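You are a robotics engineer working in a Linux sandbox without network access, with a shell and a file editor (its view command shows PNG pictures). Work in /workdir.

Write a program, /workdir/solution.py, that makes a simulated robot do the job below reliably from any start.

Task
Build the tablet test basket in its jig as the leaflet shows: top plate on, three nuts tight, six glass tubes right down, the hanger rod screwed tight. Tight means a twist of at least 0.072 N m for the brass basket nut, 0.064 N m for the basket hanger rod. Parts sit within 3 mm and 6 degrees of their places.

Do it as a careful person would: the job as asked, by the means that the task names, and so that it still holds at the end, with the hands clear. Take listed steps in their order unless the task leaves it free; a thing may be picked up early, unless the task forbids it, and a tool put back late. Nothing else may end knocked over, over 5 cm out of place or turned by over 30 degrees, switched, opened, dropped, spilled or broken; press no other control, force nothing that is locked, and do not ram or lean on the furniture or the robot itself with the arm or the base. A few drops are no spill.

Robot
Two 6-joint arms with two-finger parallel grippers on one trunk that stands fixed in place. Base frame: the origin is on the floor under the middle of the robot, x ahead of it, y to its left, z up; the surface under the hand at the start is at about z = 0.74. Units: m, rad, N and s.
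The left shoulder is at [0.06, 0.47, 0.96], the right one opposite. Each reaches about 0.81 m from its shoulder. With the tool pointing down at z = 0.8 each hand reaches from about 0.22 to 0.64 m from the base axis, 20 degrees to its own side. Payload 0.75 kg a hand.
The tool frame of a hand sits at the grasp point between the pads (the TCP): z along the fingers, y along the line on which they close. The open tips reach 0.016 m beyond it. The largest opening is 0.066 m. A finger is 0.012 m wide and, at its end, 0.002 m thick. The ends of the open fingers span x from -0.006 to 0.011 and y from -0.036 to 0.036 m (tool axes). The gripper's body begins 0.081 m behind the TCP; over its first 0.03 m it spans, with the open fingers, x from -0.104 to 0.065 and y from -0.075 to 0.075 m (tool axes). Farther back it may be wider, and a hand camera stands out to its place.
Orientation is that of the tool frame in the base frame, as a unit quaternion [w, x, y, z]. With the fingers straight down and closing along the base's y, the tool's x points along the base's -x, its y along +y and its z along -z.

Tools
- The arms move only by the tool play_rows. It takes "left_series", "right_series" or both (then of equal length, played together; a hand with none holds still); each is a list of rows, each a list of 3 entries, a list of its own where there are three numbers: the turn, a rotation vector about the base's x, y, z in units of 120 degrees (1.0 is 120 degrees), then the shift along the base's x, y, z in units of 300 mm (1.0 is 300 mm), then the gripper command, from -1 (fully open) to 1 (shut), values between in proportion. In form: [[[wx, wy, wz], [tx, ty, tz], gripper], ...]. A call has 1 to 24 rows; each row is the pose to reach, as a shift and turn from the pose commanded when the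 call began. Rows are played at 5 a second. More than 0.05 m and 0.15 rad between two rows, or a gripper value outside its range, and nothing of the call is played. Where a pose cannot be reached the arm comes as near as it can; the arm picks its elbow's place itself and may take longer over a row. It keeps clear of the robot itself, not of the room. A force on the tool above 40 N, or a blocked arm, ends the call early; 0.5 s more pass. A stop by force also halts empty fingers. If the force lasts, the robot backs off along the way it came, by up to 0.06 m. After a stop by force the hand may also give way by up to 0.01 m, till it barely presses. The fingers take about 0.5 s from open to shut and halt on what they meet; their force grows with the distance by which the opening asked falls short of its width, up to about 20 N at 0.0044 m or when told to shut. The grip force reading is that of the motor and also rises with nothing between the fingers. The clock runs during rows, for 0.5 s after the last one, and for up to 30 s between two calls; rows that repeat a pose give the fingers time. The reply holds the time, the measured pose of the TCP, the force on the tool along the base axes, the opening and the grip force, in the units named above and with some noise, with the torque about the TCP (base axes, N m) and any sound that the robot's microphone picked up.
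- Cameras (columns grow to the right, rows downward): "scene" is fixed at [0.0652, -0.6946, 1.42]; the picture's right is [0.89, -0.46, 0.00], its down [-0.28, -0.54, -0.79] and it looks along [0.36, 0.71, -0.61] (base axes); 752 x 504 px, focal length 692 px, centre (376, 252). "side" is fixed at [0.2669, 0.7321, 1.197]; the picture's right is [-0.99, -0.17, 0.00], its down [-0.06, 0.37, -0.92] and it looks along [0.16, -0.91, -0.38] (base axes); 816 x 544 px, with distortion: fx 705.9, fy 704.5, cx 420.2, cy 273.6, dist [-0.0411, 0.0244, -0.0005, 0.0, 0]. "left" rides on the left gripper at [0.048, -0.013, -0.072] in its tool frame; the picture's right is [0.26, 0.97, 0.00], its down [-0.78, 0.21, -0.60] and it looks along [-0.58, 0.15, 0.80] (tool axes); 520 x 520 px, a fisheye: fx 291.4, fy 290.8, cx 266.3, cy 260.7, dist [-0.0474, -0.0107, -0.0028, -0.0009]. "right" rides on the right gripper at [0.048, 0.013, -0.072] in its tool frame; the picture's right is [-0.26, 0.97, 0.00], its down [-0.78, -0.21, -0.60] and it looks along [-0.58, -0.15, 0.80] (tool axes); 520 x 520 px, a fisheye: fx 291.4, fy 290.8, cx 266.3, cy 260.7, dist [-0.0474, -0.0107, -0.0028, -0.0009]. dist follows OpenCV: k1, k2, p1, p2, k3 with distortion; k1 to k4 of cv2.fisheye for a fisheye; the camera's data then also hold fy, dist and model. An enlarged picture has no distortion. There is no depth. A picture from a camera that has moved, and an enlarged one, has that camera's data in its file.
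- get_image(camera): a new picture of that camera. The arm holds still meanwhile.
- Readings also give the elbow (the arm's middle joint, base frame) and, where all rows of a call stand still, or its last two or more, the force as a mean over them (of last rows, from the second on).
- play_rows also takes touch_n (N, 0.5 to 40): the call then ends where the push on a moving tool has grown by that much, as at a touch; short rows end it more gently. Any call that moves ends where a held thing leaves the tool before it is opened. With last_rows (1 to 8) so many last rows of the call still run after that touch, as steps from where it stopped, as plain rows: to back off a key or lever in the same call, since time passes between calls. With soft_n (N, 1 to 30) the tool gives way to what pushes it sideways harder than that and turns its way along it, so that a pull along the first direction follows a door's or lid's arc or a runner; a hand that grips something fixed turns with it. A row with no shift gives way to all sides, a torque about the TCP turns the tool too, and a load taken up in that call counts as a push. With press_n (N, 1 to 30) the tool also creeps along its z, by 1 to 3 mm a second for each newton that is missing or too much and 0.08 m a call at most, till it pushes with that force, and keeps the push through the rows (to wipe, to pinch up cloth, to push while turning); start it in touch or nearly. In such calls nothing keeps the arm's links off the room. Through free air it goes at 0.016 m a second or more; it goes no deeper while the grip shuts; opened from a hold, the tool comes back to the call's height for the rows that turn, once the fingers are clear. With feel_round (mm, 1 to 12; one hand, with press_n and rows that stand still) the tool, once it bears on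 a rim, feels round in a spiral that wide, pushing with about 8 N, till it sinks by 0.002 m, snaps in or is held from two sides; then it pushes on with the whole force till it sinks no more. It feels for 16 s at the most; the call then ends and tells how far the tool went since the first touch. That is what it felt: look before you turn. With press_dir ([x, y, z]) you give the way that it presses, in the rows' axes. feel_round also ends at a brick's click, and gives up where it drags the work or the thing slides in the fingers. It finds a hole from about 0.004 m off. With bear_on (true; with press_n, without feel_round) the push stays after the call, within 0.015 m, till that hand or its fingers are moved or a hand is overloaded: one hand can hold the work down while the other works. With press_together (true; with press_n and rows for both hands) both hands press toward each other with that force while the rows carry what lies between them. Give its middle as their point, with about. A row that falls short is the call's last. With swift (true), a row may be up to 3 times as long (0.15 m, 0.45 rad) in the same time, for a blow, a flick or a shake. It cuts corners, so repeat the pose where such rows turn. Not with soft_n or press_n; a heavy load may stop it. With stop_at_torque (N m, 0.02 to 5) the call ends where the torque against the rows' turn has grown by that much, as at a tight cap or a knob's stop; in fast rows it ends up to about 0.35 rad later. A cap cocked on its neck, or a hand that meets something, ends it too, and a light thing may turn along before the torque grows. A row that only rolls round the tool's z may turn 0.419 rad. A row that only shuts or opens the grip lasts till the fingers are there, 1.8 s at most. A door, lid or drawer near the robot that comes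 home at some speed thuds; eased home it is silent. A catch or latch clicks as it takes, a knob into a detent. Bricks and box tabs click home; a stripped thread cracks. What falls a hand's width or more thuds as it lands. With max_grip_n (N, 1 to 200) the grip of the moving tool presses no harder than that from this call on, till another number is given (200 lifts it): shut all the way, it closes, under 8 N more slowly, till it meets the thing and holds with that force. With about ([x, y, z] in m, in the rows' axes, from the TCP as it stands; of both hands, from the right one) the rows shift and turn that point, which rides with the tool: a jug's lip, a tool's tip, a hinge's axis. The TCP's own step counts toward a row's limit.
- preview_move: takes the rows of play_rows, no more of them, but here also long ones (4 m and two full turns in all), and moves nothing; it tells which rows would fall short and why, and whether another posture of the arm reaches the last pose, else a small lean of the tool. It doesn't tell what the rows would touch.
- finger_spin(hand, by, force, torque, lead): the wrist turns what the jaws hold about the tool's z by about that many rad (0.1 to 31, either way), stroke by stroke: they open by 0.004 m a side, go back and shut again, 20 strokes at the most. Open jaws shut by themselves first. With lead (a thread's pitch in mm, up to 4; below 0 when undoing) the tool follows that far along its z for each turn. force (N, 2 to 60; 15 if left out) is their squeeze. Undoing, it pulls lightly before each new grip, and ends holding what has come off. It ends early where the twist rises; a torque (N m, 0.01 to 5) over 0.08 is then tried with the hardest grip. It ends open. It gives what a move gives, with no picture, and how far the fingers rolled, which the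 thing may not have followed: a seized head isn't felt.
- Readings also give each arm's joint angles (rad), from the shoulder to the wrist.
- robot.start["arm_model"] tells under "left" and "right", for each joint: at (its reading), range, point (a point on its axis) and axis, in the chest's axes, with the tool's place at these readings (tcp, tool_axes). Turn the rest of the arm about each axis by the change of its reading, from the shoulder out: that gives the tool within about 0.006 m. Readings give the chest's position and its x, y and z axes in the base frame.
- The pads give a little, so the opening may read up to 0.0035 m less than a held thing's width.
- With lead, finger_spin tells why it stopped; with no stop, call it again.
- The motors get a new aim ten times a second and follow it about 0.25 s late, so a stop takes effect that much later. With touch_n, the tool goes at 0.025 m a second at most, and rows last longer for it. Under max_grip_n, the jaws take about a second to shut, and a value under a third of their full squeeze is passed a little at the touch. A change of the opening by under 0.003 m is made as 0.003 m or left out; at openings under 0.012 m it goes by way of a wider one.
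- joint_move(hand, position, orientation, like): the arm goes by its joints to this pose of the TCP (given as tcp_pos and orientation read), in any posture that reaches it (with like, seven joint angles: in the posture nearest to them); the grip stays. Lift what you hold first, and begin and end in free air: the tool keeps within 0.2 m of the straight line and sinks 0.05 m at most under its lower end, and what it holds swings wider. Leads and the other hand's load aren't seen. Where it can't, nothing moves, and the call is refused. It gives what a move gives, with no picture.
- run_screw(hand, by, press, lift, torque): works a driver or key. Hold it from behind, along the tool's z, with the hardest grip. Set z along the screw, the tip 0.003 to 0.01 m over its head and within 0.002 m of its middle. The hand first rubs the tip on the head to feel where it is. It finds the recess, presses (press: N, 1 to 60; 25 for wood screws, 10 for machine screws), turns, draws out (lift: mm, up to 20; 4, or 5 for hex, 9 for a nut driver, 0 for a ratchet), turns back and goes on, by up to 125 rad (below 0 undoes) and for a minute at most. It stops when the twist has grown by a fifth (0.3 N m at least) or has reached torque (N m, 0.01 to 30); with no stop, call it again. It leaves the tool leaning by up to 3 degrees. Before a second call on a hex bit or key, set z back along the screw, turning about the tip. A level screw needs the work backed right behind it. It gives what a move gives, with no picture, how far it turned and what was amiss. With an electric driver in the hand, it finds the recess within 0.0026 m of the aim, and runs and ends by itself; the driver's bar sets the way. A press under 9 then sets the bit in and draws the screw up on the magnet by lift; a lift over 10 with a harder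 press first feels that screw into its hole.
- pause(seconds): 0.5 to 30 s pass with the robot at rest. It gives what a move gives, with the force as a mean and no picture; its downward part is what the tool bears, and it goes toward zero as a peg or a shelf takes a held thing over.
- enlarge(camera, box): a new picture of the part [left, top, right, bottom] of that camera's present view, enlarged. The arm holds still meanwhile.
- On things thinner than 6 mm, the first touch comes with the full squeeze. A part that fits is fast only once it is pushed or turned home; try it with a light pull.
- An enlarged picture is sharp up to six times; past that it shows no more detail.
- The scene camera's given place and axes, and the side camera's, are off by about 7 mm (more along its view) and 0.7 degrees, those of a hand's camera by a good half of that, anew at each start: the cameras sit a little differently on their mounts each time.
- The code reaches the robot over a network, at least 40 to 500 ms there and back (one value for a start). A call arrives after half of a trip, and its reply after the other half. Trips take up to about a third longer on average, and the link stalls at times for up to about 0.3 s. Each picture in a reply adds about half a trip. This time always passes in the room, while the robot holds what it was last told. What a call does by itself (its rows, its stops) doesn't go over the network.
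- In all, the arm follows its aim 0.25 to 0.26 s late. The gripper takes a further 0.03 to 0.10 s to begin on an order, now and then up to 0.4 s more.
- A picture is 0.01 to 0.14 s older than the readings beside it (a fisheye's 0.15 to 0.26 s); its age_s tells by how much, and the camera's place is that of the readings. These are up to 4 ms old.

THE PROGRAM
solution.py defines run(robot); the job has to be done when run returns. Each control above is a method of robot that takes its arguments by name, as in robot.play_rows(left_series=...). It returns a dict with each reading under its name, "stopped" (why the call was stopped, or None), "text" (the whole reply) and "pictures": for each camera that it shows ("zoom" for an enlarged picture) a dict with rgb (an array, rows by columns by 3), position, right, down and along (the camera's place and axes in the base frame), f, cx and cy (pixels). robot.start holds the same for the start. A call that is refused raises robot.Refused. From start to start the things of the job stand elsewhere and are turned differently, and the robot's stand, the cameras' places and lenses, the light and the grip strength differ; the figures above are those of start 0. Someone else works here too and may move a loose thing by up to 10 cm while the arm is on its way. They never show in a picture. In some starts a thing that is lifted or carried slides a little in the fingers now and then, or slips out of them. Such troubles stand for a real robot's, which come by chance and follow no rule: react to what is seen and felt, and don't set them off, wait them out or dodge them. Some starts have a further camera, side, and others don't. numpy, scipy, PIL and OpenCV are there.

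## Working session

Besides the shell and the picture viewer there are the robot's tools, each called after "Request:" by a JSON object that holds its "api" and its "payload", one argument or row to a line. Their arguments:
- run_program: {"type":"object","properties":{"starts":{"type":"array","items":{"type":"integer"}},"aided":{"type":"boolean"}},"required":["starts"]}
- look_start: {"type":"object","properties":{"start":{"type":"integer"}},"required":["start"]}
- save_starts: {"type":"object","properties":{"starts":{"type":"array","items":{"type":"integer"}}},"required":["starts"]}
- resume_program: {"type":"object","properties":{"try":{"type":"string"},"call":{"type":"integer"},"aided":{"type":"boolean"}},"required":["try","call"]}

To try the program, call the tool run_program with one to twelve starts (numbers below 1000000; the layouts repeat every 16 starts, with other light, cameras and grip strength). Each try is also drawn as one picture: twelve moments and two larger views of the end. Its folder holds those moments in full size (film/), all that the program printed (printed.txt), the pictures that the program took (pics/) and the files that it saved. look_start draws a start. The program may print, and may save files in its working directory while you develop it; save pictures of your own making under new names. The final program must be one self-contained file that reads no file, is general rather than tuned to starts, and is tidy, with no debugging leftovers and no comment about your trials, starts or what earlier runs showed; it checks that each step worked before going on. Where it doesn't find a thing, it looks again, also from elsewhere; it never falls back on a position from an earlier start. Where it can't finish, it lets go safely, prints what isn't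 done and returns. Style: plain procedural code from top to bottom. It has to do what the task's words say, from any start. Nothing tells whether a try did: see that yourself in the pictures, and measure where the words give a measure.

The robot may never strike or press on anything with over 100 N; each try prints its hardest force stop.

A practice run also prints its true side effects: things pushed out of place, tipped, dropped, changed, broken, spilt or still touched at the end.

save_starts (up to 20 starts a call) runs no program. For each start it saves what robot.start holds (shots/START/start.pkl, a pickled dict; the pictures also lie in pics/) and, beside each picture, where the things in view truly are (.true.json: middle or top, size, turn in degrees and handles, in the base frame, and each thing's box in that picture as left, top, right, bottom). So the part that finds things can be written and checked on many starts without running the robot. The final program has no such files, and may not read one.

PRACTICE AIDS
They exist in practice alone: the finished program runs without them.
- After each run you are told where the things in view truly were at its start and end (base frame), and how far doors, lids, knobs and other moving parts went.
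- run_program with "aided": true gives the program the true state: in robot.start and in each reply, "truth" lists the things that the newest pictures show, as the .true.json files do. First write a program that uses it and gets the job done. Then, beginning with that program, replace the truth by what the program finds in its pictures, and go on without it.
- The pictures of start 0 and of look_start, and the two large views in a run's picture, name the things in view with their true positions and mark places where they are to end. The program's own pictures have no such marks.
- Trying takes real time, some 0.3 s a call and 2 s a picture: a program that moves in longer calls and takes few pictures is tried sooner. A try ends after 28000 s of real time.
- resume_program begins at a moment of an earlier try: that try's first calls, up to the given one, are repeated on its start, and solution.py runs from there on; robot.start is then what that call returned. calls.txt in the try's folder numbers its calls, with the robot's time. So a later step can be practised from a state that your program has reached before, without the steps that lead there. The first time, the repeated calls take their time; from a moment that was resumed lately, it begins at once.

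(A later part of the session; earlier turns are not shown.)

```bash
cd /workdir; ls -d runs/029* 2>/dev/null || ls; for d in runs/029*; do echo == $d; grep -E "STROKES|turn|regrip|MEASURE|UNDO|screw_down" $d/dev.txt | cut -c1-170 | awk '/STROKES/{print; next} /MEASURE/{print; n=0; next} /UNDO/{n++; if(n<=14)print; next} {print}' | head -120; break; done
```

```text
runs/029_start38
runs/029_start44
runs/029_start73
== runs/029_start38
[178 229s cpu19] STROKES ('left', array([  0., 470., 200.]))
[185 239s cpu19]     regrip True h 4.2 [ 0.56 -0.43  1.04] w 14.1 F [-6.8  3.9 -1.5] Mz 0.02 roll -0.02 
[186 243s cpu19]     turn (np.float64(4.71), False) h 2.2 [0.22 0.33 0.27] w 14.1 F [ 3.7 -2.5 -3. ] Mz -0.01 roll 0.01 [([0.534, 0.179, 0.835], -116.0, 0)]
[187 248s cpu19]     regrip True h 3.7 [ 0.24 -0.02 -1.95] w 14.1 F [-0.9 -0.2 -1.2] Mz 0.00 roll -0.00 
[188 252s cpu19]     turn (np.float64(4.71), False) h 1.7 [ 0.25  0.56 -0.39] w 14.1 F [ 3.1 -2.  -2.6] Mz 0.01 roll -0.01 [([0.533, 0.18, 0.834], -26.0, 0)]
[189 257s cpu19]     regrip True h 3.2 [-0.12 -0.33 -2.01] w 14.1 F [-0.1  0.6  0.6] Mz 0.00 roll -0.00 
[190 261s cpu19]     turn (np.float64(4.71), False) h 1.1 [ 0.75  0.56 -0.46] w 14.1 F [ 5.3 -4.2 -3.1] Mz 0.02 roll -0.02 [([0.534, 0.18, 0.834], 65.0, 0)]
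[191 266s cpu19]     regrip True h 2.6 [ 0.43 -0.08 -2.3 ] w 14.1 F [ 1.3 -1.3  0.3] Mz 0.04 roll -0.04 
[192 270s cpu19]     turn (np.float64(4.71), False) h 0.6 [ 0.12  0.93 -0.46] w 14.1 F [ 8.  -5.6 -2.8] Mz -0.01 roll 0.01 [([0.533, 0.18, 0.833], 155.0, 0)]
[193 274s cpu19]     regrip True h 2.1 [ 0.03  0.26 -2.38] w 14.1 F [1.3 0.4 0.3] Mz 0.05 roll -0.05 
[194 278s cpu19]     turn (np.float64(4.71), False) h 0.1 [-0.07  0.49 -0.94] w 14.1 F [ 9.2 -6.2  0.1] Mz 0.01 roll -0.01 [([0.533, 0.18, 0.833], -115.0, 0)]
[195 283s cpu19]     regrip True h 1.6 [-0.51 -0.17 -1.76] w 14.1 F [-3.4  2.7 -0.5] Mz 0.01 roll -0.01 
[196 287s cpu19]     turn (np.float64(4.71), False) h -0.4 [ 0.72  0.71 -0.21] w 14.1 F [ 5.1 -3.7 -3.8] Mz 0.02 roll -0.02 [([0.534, 0.18, 0.832], -25.0, 0)]
[197 292s cpu19]     regrip True h 1.1 [-0.29  0.49 -2.84] w 14.1 F [-4.6  3.  -0.6] Mz 0.00 roll -0.00 
[199 298s cpu20]     turn (np.float64(4.71), False) h -1.0 [-0.38  0.61 -1.48] w 14.1 F [ 6.2 -4.4 -4. ] Mz 0.00 roll -0.00 [([0.533, 0.18, 0.832], 65.0, 0)]
[200 303s cpu20]     regrip True h 0.5 [-0.37  0.27 -1.2 ] w 14.1 F [-4.2  2.   0. ] Mz 0.03 roll -0.03 
[202 309s cpu20]     turn (np.float64(4.71), False) h -1.5 [0.63 0.24 0.35] w 14.1 F [ 6.2 -1.7 -2.9] Mz 0.00 roll -0.00 [([0.534, 0.179, 0.831], 155.0, 0)]
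[203 314s cpu20]     regrip True h 0.0 [-0.44  0.39 -1.37] w 14.1 F [-1.7  1.1 -0.6] Mz 0.01 roll -0.01 
[205 316s cpu20]     turn (np.float64(0.49), True) h -1.5 [-0.23  0.21 -0.15] w 14.1 F [ 2.5 -0.9  0.6] Mz 0.01 roll -0.01 [([0.533, 0.18, 0.831], 126.0, 0)]
[206 319s cpu20]     regrip True h 0.0 [-0.1  -0.04 -0.3 ] w 15.0 F [-4.7  2.7 -0.8] Mz -0.01 roll 0.01 
[208 321s cpu20]     turn (np.float64(0.07), True) h -1.5 [-0.15  0.3   0.68] w 15.0 F [0.  0.5 0. ] Mz 0.03 roll -0.03 [([0.533, 0.18, 0.831], 131.0, 0)]
[213 325s cpu20] screw_down True [([0.533, 0.18, 0.831], 131.0, 0)]
[213 325s cpu20] STROKES ('left', array([  0., 470., 200.]))
[220 334s cpu20] MEASURE nut tilt 0 g 24.8
[221 335s cpu20]    UNDO 0.008 got 0.006  M -0.076 Mz -0.07 [-4.4  1.3  0.1] [([0.533, 0.18, 0.831], 131.0, 0)]
[222 337s cpu20]    UNDO 0.020 got 0.016  M -0.075 Mz -0.07 [-4.9  2.7  0.6] [([0.533, 0.18, 0.831], 132.0, 0)]
[223 338s cpu20]    UNDO 0.032 got 0.026  M -0.063 Mz -0.06 [-4.   2.7  0. ] [([0.533, 0.18, 0.831], 132.0, 0)]
[224 339s cpu20]    UNDO 0.044 got 0.034  M -0.084 Mz -0.08 [-3.9  2.2  0.7] [([0.533, 0.18, 0.831], 133.0, 0)]
[225 340s cpu20]    UNDO 0.056 got 0.052  M -0.092 Mz -0.09 [-3.5  2.6  0.4] [([0.533, 0.18, 0.831], 134.0, 0)]
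[226 342s cpu21]    UNDO 0.068 got 0.063  M -0.075 Mz -0.07 [-4.2  1.9  0. ] [([0.533, 0.18, 0.831], 134.0, 0)]
[227 343s cpu21]    UNDO 0.080 got 0.071  M -0.105 Mz -0.10 [-4.1  2.1  0.4] [([0.533, 0.18, 0.831], 135.0, 0)]
[228 344s cpu21]    UNDO 0.092 got 0.090  M -0.107 Mz -0.11 [ 2.1 -0.9  0.2] [([0.533, 0.18, 0.831], 136.0, 0)]
[229 345s cpu21]    UNDO 0.110 got 0.106  M -0.077 Mz -0.08 [ 2.5 -0.8 -0.6] [([0.533, 0.18, 0.831], 137.0, 0)]
[230 346s cpu21]    UNDO 0.140 got 0.136  M -0.045 Mz -0.05 [ 3.4 -0.8  0.4] [([0.533, 0.18, 0.831], 139.0, 0)]
[231 348s cpu21]    UNDO 0.170 got 0.166  M -0.052 Mz -0.05 [-3.5  2.2  0.8] [([0.533, 0.18, 0.831], 140.0, 0)]
[232 349s cpu21]    UNDO 0.200 got 0.193  M -0.064 Mz -0.06 [-4.2  1.6  0.3] [([0.533, 0.18, 0.831], 142.0, 0)]
[233 350s cpu21]    UNDO 0.230 got 0.229  M -0.070 Mz -0.07 [-4.1  3.2  0.6] [([0.533, 0.18, 0.831], 144.0, 0)]
[234 351s cpu21]    UNDO 0.260 got 0.254  M -0.083 Mz -0.08 [-3.9  1.9 -0.2] [([0.533, 0.18, 0.831], 145.0, 0)]
[270 397s cpu23] STROKES ('left', array([  0., 460., 190.]))
[277 408s cpu24]     regrip True h 4.2 [-0.12  0.67 -1.89] w 14.7 F [ 0.3 -0.1  0.4] Mz 0.03 roll -0.03 
[278 412s cpu24]     turn (np.float64(4.71), False) h 2.2 [-0.79  0.7  -0.6 ] w 14.1 F [ 5.3 -3.7  0. ] Mz 0.04 roll -0.04 [([0.472, 0.144, 0.835], -173.0, 0)]
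[279 416s cpu24]     regrip True h 3.7 [ 0.34  0.14 -1.47] w 14.1 F [ 0.5 -1.4  0.4] Mz 0.05 roll -0.05 
[280 420s cpu24]     turn (np.float64(4.71), False) h 1.6 [ 0.7   1.18 -0.03] w 14.1 F [ 7.3 -5.2 -2.3] Mz 0.02 roll -0.02 [([0.472, 0.144, 0.834], -82.0, 0)]
[281 425s cpu24]     regrip True h 3.2 [-0.38  0.43 -1.35] w 14.1 F [-2.1  0.6  0.6] Mz 0.02 roll -0.02 
[282 429s cpu24]     turn (np.float64(4.71), False) h 1.1 [0.34 1.17 0.26] w 14.1 F [ 6.4 -5.  -1.2] Mz 0.00 roll -0.00 [([0.472, 0.144, 0.834], 10.0, 0)]
[283 434s cpu24]     regrip True h 2.6 [-0.23  0.32 -1.81] w 14.1 F [ 1.3 -0.6 -0.6] Mz 0.00 roll 0.00 
[284 438s cpu24]     turn (np.float64(4.71), False) h 0.6 [ 0.47  1.08 -0.69] w 14.1 F [ 7.3 -4.5 -0.4] Mz -0.04 roll 0.04 [([0.472, 0.144, 0.833], 100.0, 0)]
[285 443s cpu24]     regrip True h 2.1 [-0.07  0.84 -1.2 ] w 14.1 F [-2.5  2.3  0.7] Mz 0.01 roll -0.01 
[286 447s cpu24]     turn (np.float64(4.71), False) h 0.1 [0.04 1.08 0.11] w 14.1 F [ 2.4 -1.9 -3.2] Mz 0.02 roll -0.02 [([0.472, 0.144, 0.833], -170.0, 0)]
[287 452s cpu24]     regrip True h 1.6 [-0.78  1.03 -1.97] w 14.1 F [-0.7  0.1  0.2] Mz 0.02 roll -0.02 
[288 456s cpu24]     turn (np.float64(4.71), False) h -0.4 [-0.06  1.   -0.46] w 14.1 F [ 6.7 -4.   1. ] Mz 0.04 roll -0.04 [([0.472, 0.144, 0.832], -80.0, 0)]
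[289 461s cpu24]     regrip True h 1.1 [-0.17  0.53 -1.55] w 14.1 F [-1.9  2.1 -0.7] Mz -0.01 roll 0.01 
[291 467s cpu24]     turn (np.float64(4.71), False) h -1.0 [ 0.33  1.09 -0.29] w 14.1 F [ 7.1 -3.7 -1.1] Mz -0.02 roll 0.02 [([0.472, 0.144, 0.832], 10.0, 0)]
[292 472s cpu24]     regrip True h 0.5 [ 0.01  0.23 -2.  ] w 14.1 F [ 1.3 -0.7  0.3] Mz 0.01 roll -0.01 
[294 478s cpu24]     turn (np.float64(4.71), False) h -1.5 [ 0.8   1.37 -0.68] w 14.1 F [ 7.7 -3.8 -1.5] Mz 0.02 roll -0.02 [([0.472, 0.144, 0.831], 100.0, 0)]
[295 483s cpu24]     regrip True h 0.0 [-0.01 -0.01 -1.37] w 14.1 F [-1.6  1.1  0.9] Mz -0.02 roll 0.02 
[297 486s cpu24]     turn (np.float64(0.45), True) h -1.5 [-0.1   0.19  0.02] w 14.1 F [ 1.9 -1.1  0.5] Mz 0.05 roll -0.05 [([0.472, 0.144, 0.831], 74.0, 0)]
[298 489s cpu24]     regrip True h 0.0 [-0.06  0.23  0.07] w 15.0 F [ 2.9 -2.3 -0.8] Mz 0.00 roll 0.00 
[300 491s cpu24]     turn (np.float64(0.53), True) h -1.5 [-0.31  0.16  0.98] w 14.1 F [ 2.  -2.7  0.5] Mz 0.06 roll -0.06 [([0.471, 0.145, 0.831], 68.0, 0)]
[305 496s cpu24] screw_down True [([0.471, 0.145, 0.831], 68.0, 0)]
[305 496s cpu24] STROKES ('left', array([  0., 460., 190.]))
[312 504s cpu25] MEASURE nut tilt 0 g 23.8
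[313 506s cpu25]    UNDO 0.008 got 0.001  M -0.080 Mz -0.08 [-0.7  1.3 -0.3] [([0.471, 0.144, 0.831], 69.0, 0)]
[314 507s cpu25]    UNDO 0.020 got 0.010  M -0.130 Mz -0.13 [-3.8  4.2 -0.7] [([0.472, 0.144, 0.831], 70.0, 0)]
[315 508s cpu25]    UNDO 0.032 got 0.021  M -0.089 Mz -0.09 [-4.3  4.4 -0.3] [([0.472, 0.144, 0.832], 70.0, 0)]
[316 509s cpu25]    UNDO 0.044 got 0.037  M -0.108 Mz -0.11 [-3.8  4.2  0.2] [([0.472, 0.144, 0.832], 71.0, 0)]
[317 511s cpu25]    UNDO 0.056 got 0.046  M -0.126 Mz -0.13 [-4.2  4.8  0.4] [([0.472, 0.144, 0.832], 72.0, 0)]
[318 512s cpu25]    UNDO 0.068 got 0.062  M -0.077 Mz -0.08 [-3.7  3.6  1. ] [([0.472, 0.144, 0.832], 73.0, 0)]
[319 513s cpu25]    UNDO 0.080 got 0.069  M -0.135 Mz -0.14 [-3.8  4.2  0.3] [([0.472, 0.144, 0.832], 73.0, 0)]
[320 514s cpu25]    UNDO 0.092 got 0.089  M -0.074 Mz -0.08 [-3.5  4.  -0.4] [([0.473, 0.144, 0.832], 74.0, 0)]
[321 516s cpu25]    UNDO 0.110 got 0.098  M -0.086 Mz -0.09 [-0.2  1.7 -0.4] [([0.473, 0.144, 0.832], 75.0, 0)]
[322 517s cpu25]    UNDO 0.140 got 0.134  M -0.105 Mz -0.11 [0.7 1.4 0. ] [([0.473, 0.144, 0.832], 77.0, 0)]
[323 518s cpu25]    UNDO 0.170 got 0.161  M -0.129 Mz -0.13 [-0.2  0.6  0.1] [([0.473, 0.144, 0.832], 78.0, 1)]
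[324 519s cpu25]    UNDO 0.200 got 0.196  M -0.103 Mz -0.11 [-3.1  3.5 -0.2] [([0.473, 0.144, 0.832], 80.0, 1)]
[325 521s cpu25]    UNDO 0.230 got 0.228  M -0.036 Mz -0.04 [-0.6  1.6  0.4] [([0.473, 0.144, 0.832], 82.0, 1)]
[326 522s cpu25]    UNDO 0.260 got 0.259  M -0.094 Mz -0.10 [-0.1  2.  -0.2] [([0.473, 0.144, 0.832], 84.0, 1)]
[363 568s cpu27] STROKES ('left', array([  0., 460., 190.]))
[370 580s cpu28]     regrip True h 4.2 [-0.07  1.11 -2.4 ] w 20.8 F [-1.5  1.7  0.8] Mz -0.04 roll 0.04 
[371 584s cpu28]     turn (np.float64(4.71), False) h 2.2 [-0.81  0.52 -1.15] w 20.8 F [ 7.6 -6.4  0.3] Mz 0.00 roll 0.00 [([0.491, 0.179, 0.886], 162.0, 0)]
[372 589s cpu28]     regrip True h 3.7 [-0.75  0.4  -1.78] w 20.8 F [1.1 0.1 0.2] Mz 0.00 roll 0.00 
[373 593s cpu28]     turn (np.float64(4.71), False) h 1.7 [-0.41  1.33 -0.43] w 20.8 F [ 7.5 -3.7 -0.7] Mz 0.04 roll -0.04 [([0.491, 0.18, 0.885], -108.0, 0)]
[374 598s cpu28]     regrip True h 3.2 [-1.05 -0.16 -2.06] w 20.8 F [ 0.2 -0.4  0.1] Mz 0.05 roll -0.05 
[375 602s cpu28]     turn (np.float64(4.71), False) h 1.1 [-0.11  1.56 -0.8 ] w 20.8 F [ 9.5 -6.   0.8] Mz 0.02 roll -0.02 [([0.49, 0.18, 0.885], -17.0, 0)]
[376 607s cpu28]     regrip True h 2.6 [-1.15  0.64 -1.74] w 20.8 F [0.1 0.2 1. ] Mz 0.04 roll -0.04 
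[377 611s cpu28]     turn (np.float64(4.71), False) h 0.6 [-0.37  1.19 -0.77] w 20.5 F [ 7.2 -4.2  0.4] Mz 0.03 roll -0.03 [([0.491, 0.18, 0.884], 73.0, 0)]
[378 616s cpu28]     regrip True h 2.1 [-1.12  0.56 -1.61] w 20.8 F [ 0.5  0.  -0.7] Mz 0.00 roll 0.00 
[379 620s cpu28]     turn (np.float64(4.71), False) h 0.1 [-0.4   1.11 -0.66] w 20.5 F [ 8.1 -5.   1.5] Mz 0.03 roll -0.03 [([0.491, 0.18, 0.883], 164.0, 0)]
[380 625s cpu28]     regrip True h 1.6 [-1.01  0.86 -2.08] w 20.8 F [-1.3  1.3 -0.5] Mz 0.00 roll 0.00 
[381 629s cpu28]     turn (np.float64(4.71), False) h -0.4 [ 0.13  0.17 -0.91] w 20.5 F [ 9.4 -5.5  1.1] Mz 0.01 roll -0.01 [([0.491, 0.179, 0.883], -106.0, 0)]
[382 633s cpu28]     regrip True h 1.1 [-1.06  0.62 -2.27] w 20.8 F [-1.1  0.9 -0.3] Mz -0.04 roll 0.04 
[384 640s cpu28]     turn (np.float64(4.71), False) h -1.0 [-0.8   0.74 -1.3 ] w 20.5 F [ 3.1 -2.5 -3. ] Mz -0.01 roll 0.01 [([0.491, 0.18, 0.882], -15.0, 0)]
[385 644s cpu28]     regrip True h 0.5 [-0.82  1.06 -2.03] w 20.5 F [-0.9  0.8  0.3] Mz -0.02 roll 0.02 
[387 650s cpu28]     turn (np.float64(4.7), False) h -1.5 [-0.98  0.76 -0.96] w 20.5 F [ 4.  -1.6 -1.2] Mz 0.14 roll -0.14 [([0.491, 0.179, 0.882], 76.0, 0)]
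[388 655s cpu28]     regrip True h 0.0 [-1.08  0.94 -2.03] w 20.5 F [ 5.4 -3.   1.4] Mz 0.02 roll -0.02 
[390 657s cpu28]     turn (np.float64(0.08), True) h -1.5 [-0.16  1.42 -0.6 ] w 20.2 F [ 1.7 -0.4  0.6] Mz -0.03 roll 0.03 [([0.491, 0.18, 0.882], 77.0, 0)]
[391 660s cpu28]     regrip True h 0.0 [-0.16 -0.12 -0.55] w 20.5 F [ 4.8 -2.7  0.8] Mz 0.02 roll -0.02 
[393 662s cpu28]     turn (np.float64(0.13), True) h -1.5 [0.24 1.06 0.56] w 20.8 F [ 2.  -1.6 -0.7] Mz 0.03 roll -0.03 [([0.492, 0.18, 0.882], 78.0, 0)]
[398 666s cpu28] screw_down True [([0.492, 0.18, 0.882], 78.0, 0)]
[398 666s cpu29] STROKES ('left', array([  0., 460., 190.]))
[405 675s cpu29] MEASURE rod tilt 0 g 24.3
[406 677s cpu29]    UNDO 0.008 got 0.005  M -0.054 Mz -0.05 [-2.6  1.7  0.1] [([0.491, 0.18, 0.882], 78.0, 0)]
[407 678s cpu29]    UNDO 0.020 got 0.014  M -0.107 Mz -0.11 [ 1.3 -0.2  0. ] [([0.492, 0.18, 0.882], 78.0, 0)]
[408 679s cpu29]    UNDO 0.032 got 0.022  M -0.136 Mz -0.14 [ 1.6 -0.3  0. ] [([0.492, 0.18, 0.882], 79.0, 0)]
[409 680s cpu29]    UNDO 0.044 got 0.039  M -0.149 Mz -0.15 [ 0.4  0.  -0.9] [([0.492, 0.18, 0.882], 80.0, 0)]
[410 682s cpu29]    UNDO 0.056 got 0.048  M -0.081 Mz -0.09 [ 5.6 -3.1  1. ] [([0.492, 0.18, 0.882], 80.0, 0)]
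[411 683s cpu29]    UNDO 0.068 got 0.064  M -0.091 Mz -0.10 [ 5.4 -2.9  1. ] [([0.492, 0.18, 0.882], 81.0, 0)]
[412 684s cpu29]    UNDO 0.080 got 0.073  M -0.092 Mz -0.09 [-2.5  2.  -0.2] [([0.491, 0.18, 0.882], 81.0, 0)]
[413 685s cpu29]    UNDO 0.092 got 0.084  M -0.104 Mz -0.11 [ 2.5 -0.5  0.3] [([0.491, 0.18, 0.882], 82.0, 0)]
[414 686s cpu29]    UNDO 0.110 got 0.102  M -0.141 Mz -0.15 [ 5.8 -3.4  2.7] [([0.492, 0.18, 0.882], 83.0, 0)]
[415 688s cpu29]    UNDO 0.140 got 0.129  M -0.081 Mz -0.08 [-1.9  2.   0.3] [([0.491, 0.18, 0.882], 84.0, 0)]
[416 689s cpu29]    UNDO 0.170 got 0.167  M -0.098 Mz -0.10 [ 0.9  0.  -0.3] [([0.491, 0.18, 0.882], 86.0, 0)]
[417 690s cpu29]    UNDO 0.200 got 0.195  M -0.108 Mz -0.11 [ 1.4 -0.8  0. ] [([0.491, 0.18, 0.882], 88.0, 0)]
[418 691s cpu29]    UNDO 0.230 got 0.224  M -0.068 Mz -0.07 [ 1.1 -0.3 -0.4] [([0.491, 0.18, 0.882], 90.0, 0)]
[419 693s cpu29]    UNDO 0.260 got 0.256  M -0.058 Mz -0.06 [ 2.2 -1.7 -0.3] [([0.491, 0.18, 0.882], 91.0, 0)]
```

```bash
cd /workdir; cat dev/m3.py; cat dev/wrap.py; cat dev/build.py; cat src/i_run.py
```

```text
exec(open('lib.py').read())
# yaw of the screwed part and of the fingers call by call round the torque stops
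for run in sys.argv[1:]:
    log,views=pickle.load(open(f'/workdir/runs/{run}/log.pkl','rb'))
    calls=[l for l in log if l[1] in('play_rows','joint_move','pause')]
    idx=[i for i,l in enumerate(calls) if l[3].get('stopped') and 'torque' in l[3]['stopped']]
    for i in idx[::2]:
        h='left' if 'left hand' in calls[i][3]['stopped'] else 'right'; print(run,h)
        for l in calls[i-2:i+7]:
            r=l[3]; R=Rotation.from_quat(np.roll(r[h+'_orientation'],-1)).as_matrix(); p=np.array(r[h+'_tcp_pos'])
            T=sorted([t for t in r.get('truth',[]) if 'nut' in t['name'] or 'hanger rod' in t['name']],key=lambda t:length(np.array(t['centre'])+(0.035*UP if 'rod' in t['name'] else 0)-p-0.016*R[:,2]))[:1]
            print('  ',l[0],l[1][:5],'%.1f'%r['time'],'fing %.1f'%np.degrees(heading(R[:,1])),[(t['name'][-3:],t['yaw']) for t in T],'w %.1f'%(r[h+'_width']*1e3),'Mz',r[h+'_torque'][2],(r.get('stopped') or '')[:17])


# ================= development wrapper =================
import pickle, time, os, traceback
np.set_printoptions(precision=2, suppress=True, linewidth=200)
DEV = {"n": 0, "log": [], "views": [], "time": 0, "verbose": False, "last": None}
def brief(r):
    return " / ".join(l for l in r["text"].split("\n") if l.strip() and not l.startswith(("left_", "right_", "chest", "time")))[:500]
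class Proxy:
    def __init__(self, robot):
        self._r = robot; self.start = robot.start; self.Refused = robot.Refused; DEV["last"] = robot.start
    def __getattr__(self, name):
        f = getattr(self._r, name)
        def call(**kw):
            try:
                r = f(**kw)
            except self.Refused as e:
                say("  ! REFUSED", name, e); raise
            DEV["n"] += 1; DEV["time"] = r.get("time", DEV["time"])
            if "left_tcp_pos" in r: DEV["last"] = r
            if r.get("truth"): DEV["truth"] = r["truth"]
            small = {k: v for k, v in r.items() if k != "pictures"}
            DEV["log"].append((DEV["n"], name, {k: v for k, v in kw.items() if not k.endswith("series")}, small))
            t = r.get("text", "").lower()
            if r.get("stopped") or "out of reach" in t or name == "finger_spin" or "feel_round" in kw or "sound" in t or "heard" in t:
                say("  !", name, r.get("stopped") or brief(r))
            return r
        return call
def say(*a):
    with open("dev.txt", "a") as f: print("[%d %.0fs cpu%.0f]" % (DEV["n"], DEV["time"], time.process_time()), *a, file=f)
_snap = snap
def snap(arm, box, *a):
    v = _snap(arm, box, *a); v["n"] = DEV["n"]; v["side"] = len(v["image"])
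    DEV["views"].append({**{k: x for k, x in v.items() if k not in ("image", "slopes", "clear")}, "mount": arm["mount"], "hand": arm["hand"], "tag": DEV.get("tag"),
                         "held": arm["held"] and dict(arm["held"]), "tool": located(arm), "things": [dict(t) for t in DEV["job"]["basket"] + DEV["job"]["loose"]] if "job" in DEV else []})
    return v
def six(T, at=None):
    p = T[:3, 3] if at is None else apply(T, at) - at
    return np.r_[p * 1e3, np.degrees(rotvec(T))]
_add_fix = add_fix
def add_fix(job, arm, view, seen):
    if DEV["verbose"]: say(arm["hand"], "fix", len(arm["fixes"]), six(inverse(job["basket"][0]["pose"]) @ seen))
    _add_fix(job, arm, view, seen)
_follow = follow
def follow(arm, path, *a, **k):
    ok = _follow(arm, path, *a, **k)
    DEV["log"].append((DEV["n"], "follow", arm["hand"], (path[-1], arm["q"].copy(), arm["command"].copy(), None, len(path), arm["held"] is not None)))
    return ok
_match = match
def match(views, things, others, spread, reach, pivot=None):
    move, share = _match(views, things, others, spread, reach, pivot)
    if DEV["verbose"]:
        p = things[0]["pose"] if pivot is None else pivot
        say("    match", things[0]["kind"], len(things), "share %.2f" % share, six(move, p[:3, 3]))
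    if len(views) <= 2: DEV["log"].append((DEV["n"], "match", [v.get("n") for v in views], (moved(things, move), [dict(o) for o in others], share)))
    return move, share
_survey = survey
def survey(job):
    v, DEV["verbose"] = DEV["verbose"], False
    ok = _survey(job); DEV["verbose"] = v; ok = [t["kind"][0] for t in job["basket"]]
    say("survey", ok, " ".join("%s(%.0f,%.0f%s)" % (t["kind"], *(middle(t)[:2] * 1e3), "" if upright(t) else ",lying") for t in job["loose"]))
    return ok
def strip(job):
    return {**job, "arms": [{**a, "robot": None} for a in job["arms"]]}
def save(job, name="", extra=None):
    pickle.dump((DEV["n"], strip(job), extra), open("job_%d.pkl" % DEV["n"], "wb")); say("SAVED", name)
def restore(robot, run, n):
    DEV["n"], job, extra = pickle.load(open("/workdir/runs/%s/job_%d.pkl" % (run, n), "rb"))
    for a in job["arms"]:
        a["robot"] = robot
        if a["hand"] + "_tcp_pos" in robot.start:
            old = a["q"]; take_reading(a, robot.start); say("restored", a["hand"], (a["q"] - old) * 1e3)
    DEV["job"] = job
    return job, extra
def status(arm, tag="", frame=None):
    T = located(arm) if not arm["held"] else in_hand(arm)["pose"]
    say(tag, arm["hand"], six(T if frame is None else inverse(frame) @ T), "w %.1f" % (arm["width"] * 1e3), "g", DEV["last"][arm["hand"] + "_grasp_force"], "F", arm["force"], "M", arm["torque"])
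def tell_truth(*names):
    say("   truth", [(t["name"].split()[-1], t["centre"], t["yaw"], t["tilt"], {k: v for k, v in t.items() if k not in ("name", "centre", "yaw", "tilt", "size", "box", "foot_top_z")}) for t in DEV.get("truth", []) if any(n in t["name"] for n in names)])
def run(robot):
    try:
        main(Proxy(robot))
    except Exception:
        say(traceback.format_exc()); print(traceback.format_exc())
    import resource; say("END rss %d MB" % (resource.getrusage(resource.RUSAGE_SELF).ru_maxrss // 1024))
    pickle.dump((DEV["log"], DEV["views"]), open("log.pkl", "wb"))
import sys,glob
src=''.join(open(f).read() for f in sorted(glob.glob('/workdir/src/*.py')))
if len(sys.argv)>1:
    src=src.replace('\ndef run(robot):','\ndef real_run(robot):')+open('/workdir/dev/wrap.py').read()+'\n'+''.join(open('/workdir/dev/'+f).read() for f in sys.argv[1:])
open('/workdir/solution.py','w').write(src); compile(src,'solution','exec'); print(src.count('\n'),'lines')


# ---------------------------------------------------------------- the job

def prepare(job):
    """Find the jig, calibrate both arms on it and list the loose parts."""
    for arm in job["arms"]:
        jump(arm, backward(arm["hand"], resting_place(arm)))
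    for arm in job["arms"]:
        if not calibrate_arm(job, arm):
            return False
        if arm is job["arms"][0]:
            anchor_room(job, arm)
            go_high(arm, resting_place(arm))
    survey(job)
    return True


def free_hand(job, arm):
    """After a setback: set down what the hand still holds, and lift it clear."""
    if arm["held"] and still_held(arm):
        thing = in_hand(arm)
        kind = thing["kind"]
        stands = kind == "plate" or (upright(thing) and kind != "rod")
        resting = np.eye(4) if stands else laid_down(kind, heading(thing["pose"][:, 2]))
        places = [spot @ resting @ pose(rot_z(spin))
                  for spot in resting_spots(job, max(LENGTH[kind] / 2, RADIUS[kind])) for spin in SPINS]
        costs = [posture_cost(arm, tool_for(arm, place), HOVER) + 4 * tool_for(arm, place)[2, 2] for place in places]
        if places and set_down(job, arm, places[int(np.argmin(costs))]):
            return
    let_go(arm, min(arm["width"] + 0.008, FULL_OPENING))


def carry_out(job, plan):
    """Make a planned move. False if the table has to be looked at again."""
    arm, outcome = plan["arm"], take_hold(job, plan)
    if outcome == "replan":
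        return True
    if outcome == "held" and plan.get("slide"):
        job["slid"] += (plan["goal"] - plan["thing"]["pose"])[:3, 3] * [1, 1, 0]
        leave_on_table(job, arm, plan["goal"])
        return False
    lifted = outcome == "held" and lift(job, arm)
    if lifted and (insert(job, plan) if plan["final"] else set_down(job, arm, plan["goal"])):
        return True
    free_hand(job, arm)
    return False


def finished(job, kind):
    return sum(kind not in THREAD or thing.get("tight", False) for thing in fitted(job, kind))


def fit_all(job, kind):
    """Fit all parts of this kind. After a setback the table is looked over again."""
    setbacks = 0
    for _ in range(8 * NEEDED[kind] + 10):
        if finished(job, kind) == NEEDED[kind] or setbacks > 5:
            break
        slack = [thing for thing in fitted(job, kind) if kind in THREAD and not thing.get("tight")]
        if slack:
            setbacks += not screw_down(job, slack[0])
            continue
        plan = choose_move(job, kind)
        if plan is None:
            job["bumps"] = []
        if plan is None or not carry_out(job, plan):
            setbacks += 1
            survey(job)
    return finished(job, kind) == NEEDED[kind]


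def run(robot):
    job = {"arms": [new_arm(robot, hand) for hand in HANDS], "basket": [], "loose": [], "unsure": [], "bumps": [],
           "surveys": 0, "slid": np.zeros(3), "free": np.zeros(MAP_SIZE[::-1], np.float32)}
    if not prepare(job):
        print("Not done: the jig was not found, so nothing was fitted.")
        return
    done = all(fit_all(job, kind) for kind in NEEDED)
    make_way(job, None)
    lacking = ["%d %s" % (count - finished(job, kind), kind) for kind, count in NEEDED.items()
               if finished(job, kind) < count]
    print("The basket is built." if done else "Not done. Not fitted or not tight: " + ", ".join(lacking))
```

```bash
cd /workdir; cat runs/02[5-9]*/dev.txt | grep STROKES | sed 's/.*array(\[//; s/\]))//' | awk -F, '{printf "%d %d\n", $1, $2-$3}' | sort | uniq -c | sort -k2n -k3n | head -70; grep -n "GRIP_WIDTH =\|^PAD\|^TILTS\|^SPINS" -A1 src/*.py
```

```text
     99 0 270
      4 10 160
      5 10 170
      2 20 150
      8 28 140
      3 36 100
      9 36 110
      5 36 120
      6 36 130
      2 36 140
      2 36 150
      4 36 160
src/f_plan.py:5:PAD = np.array([0.0035, 0.0, TIP])
src/f_plan.py-6-CLUTTER_TOP, BOARD_TOP = TABLE + 0.026, TABLE + 0.008
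--
src/f_plan.py:160:SPINS = np.radians(np.arange(0, 360, 10))
src/f_plan.py:161:TILTS = np.radians([0, 10, 20, 28, 36, 44, 52, 62, 72, 81, 90, 110, 130, -44, -52, -60, -70, -80, -90, -110, -130])
src/f_plan.py-162-GRIP_HEIGHT = {"plate": 0.0095, "nut": 0.005, "tube": TUBE_TOP - 0.010, "rod": 0.078}
--
src/f_plan.py:164:GRIP_WIDTH = {"plate": 0.014, "nut": 0.0152, "tube": 0.0248, "rod": 0.0218}
src/f_plan.py-165-LEAD_IN = {"plate": STUD_TOP - SHOULDER, "nut": STUD_TOP - SHOULDER - PLATE_TOP,
```

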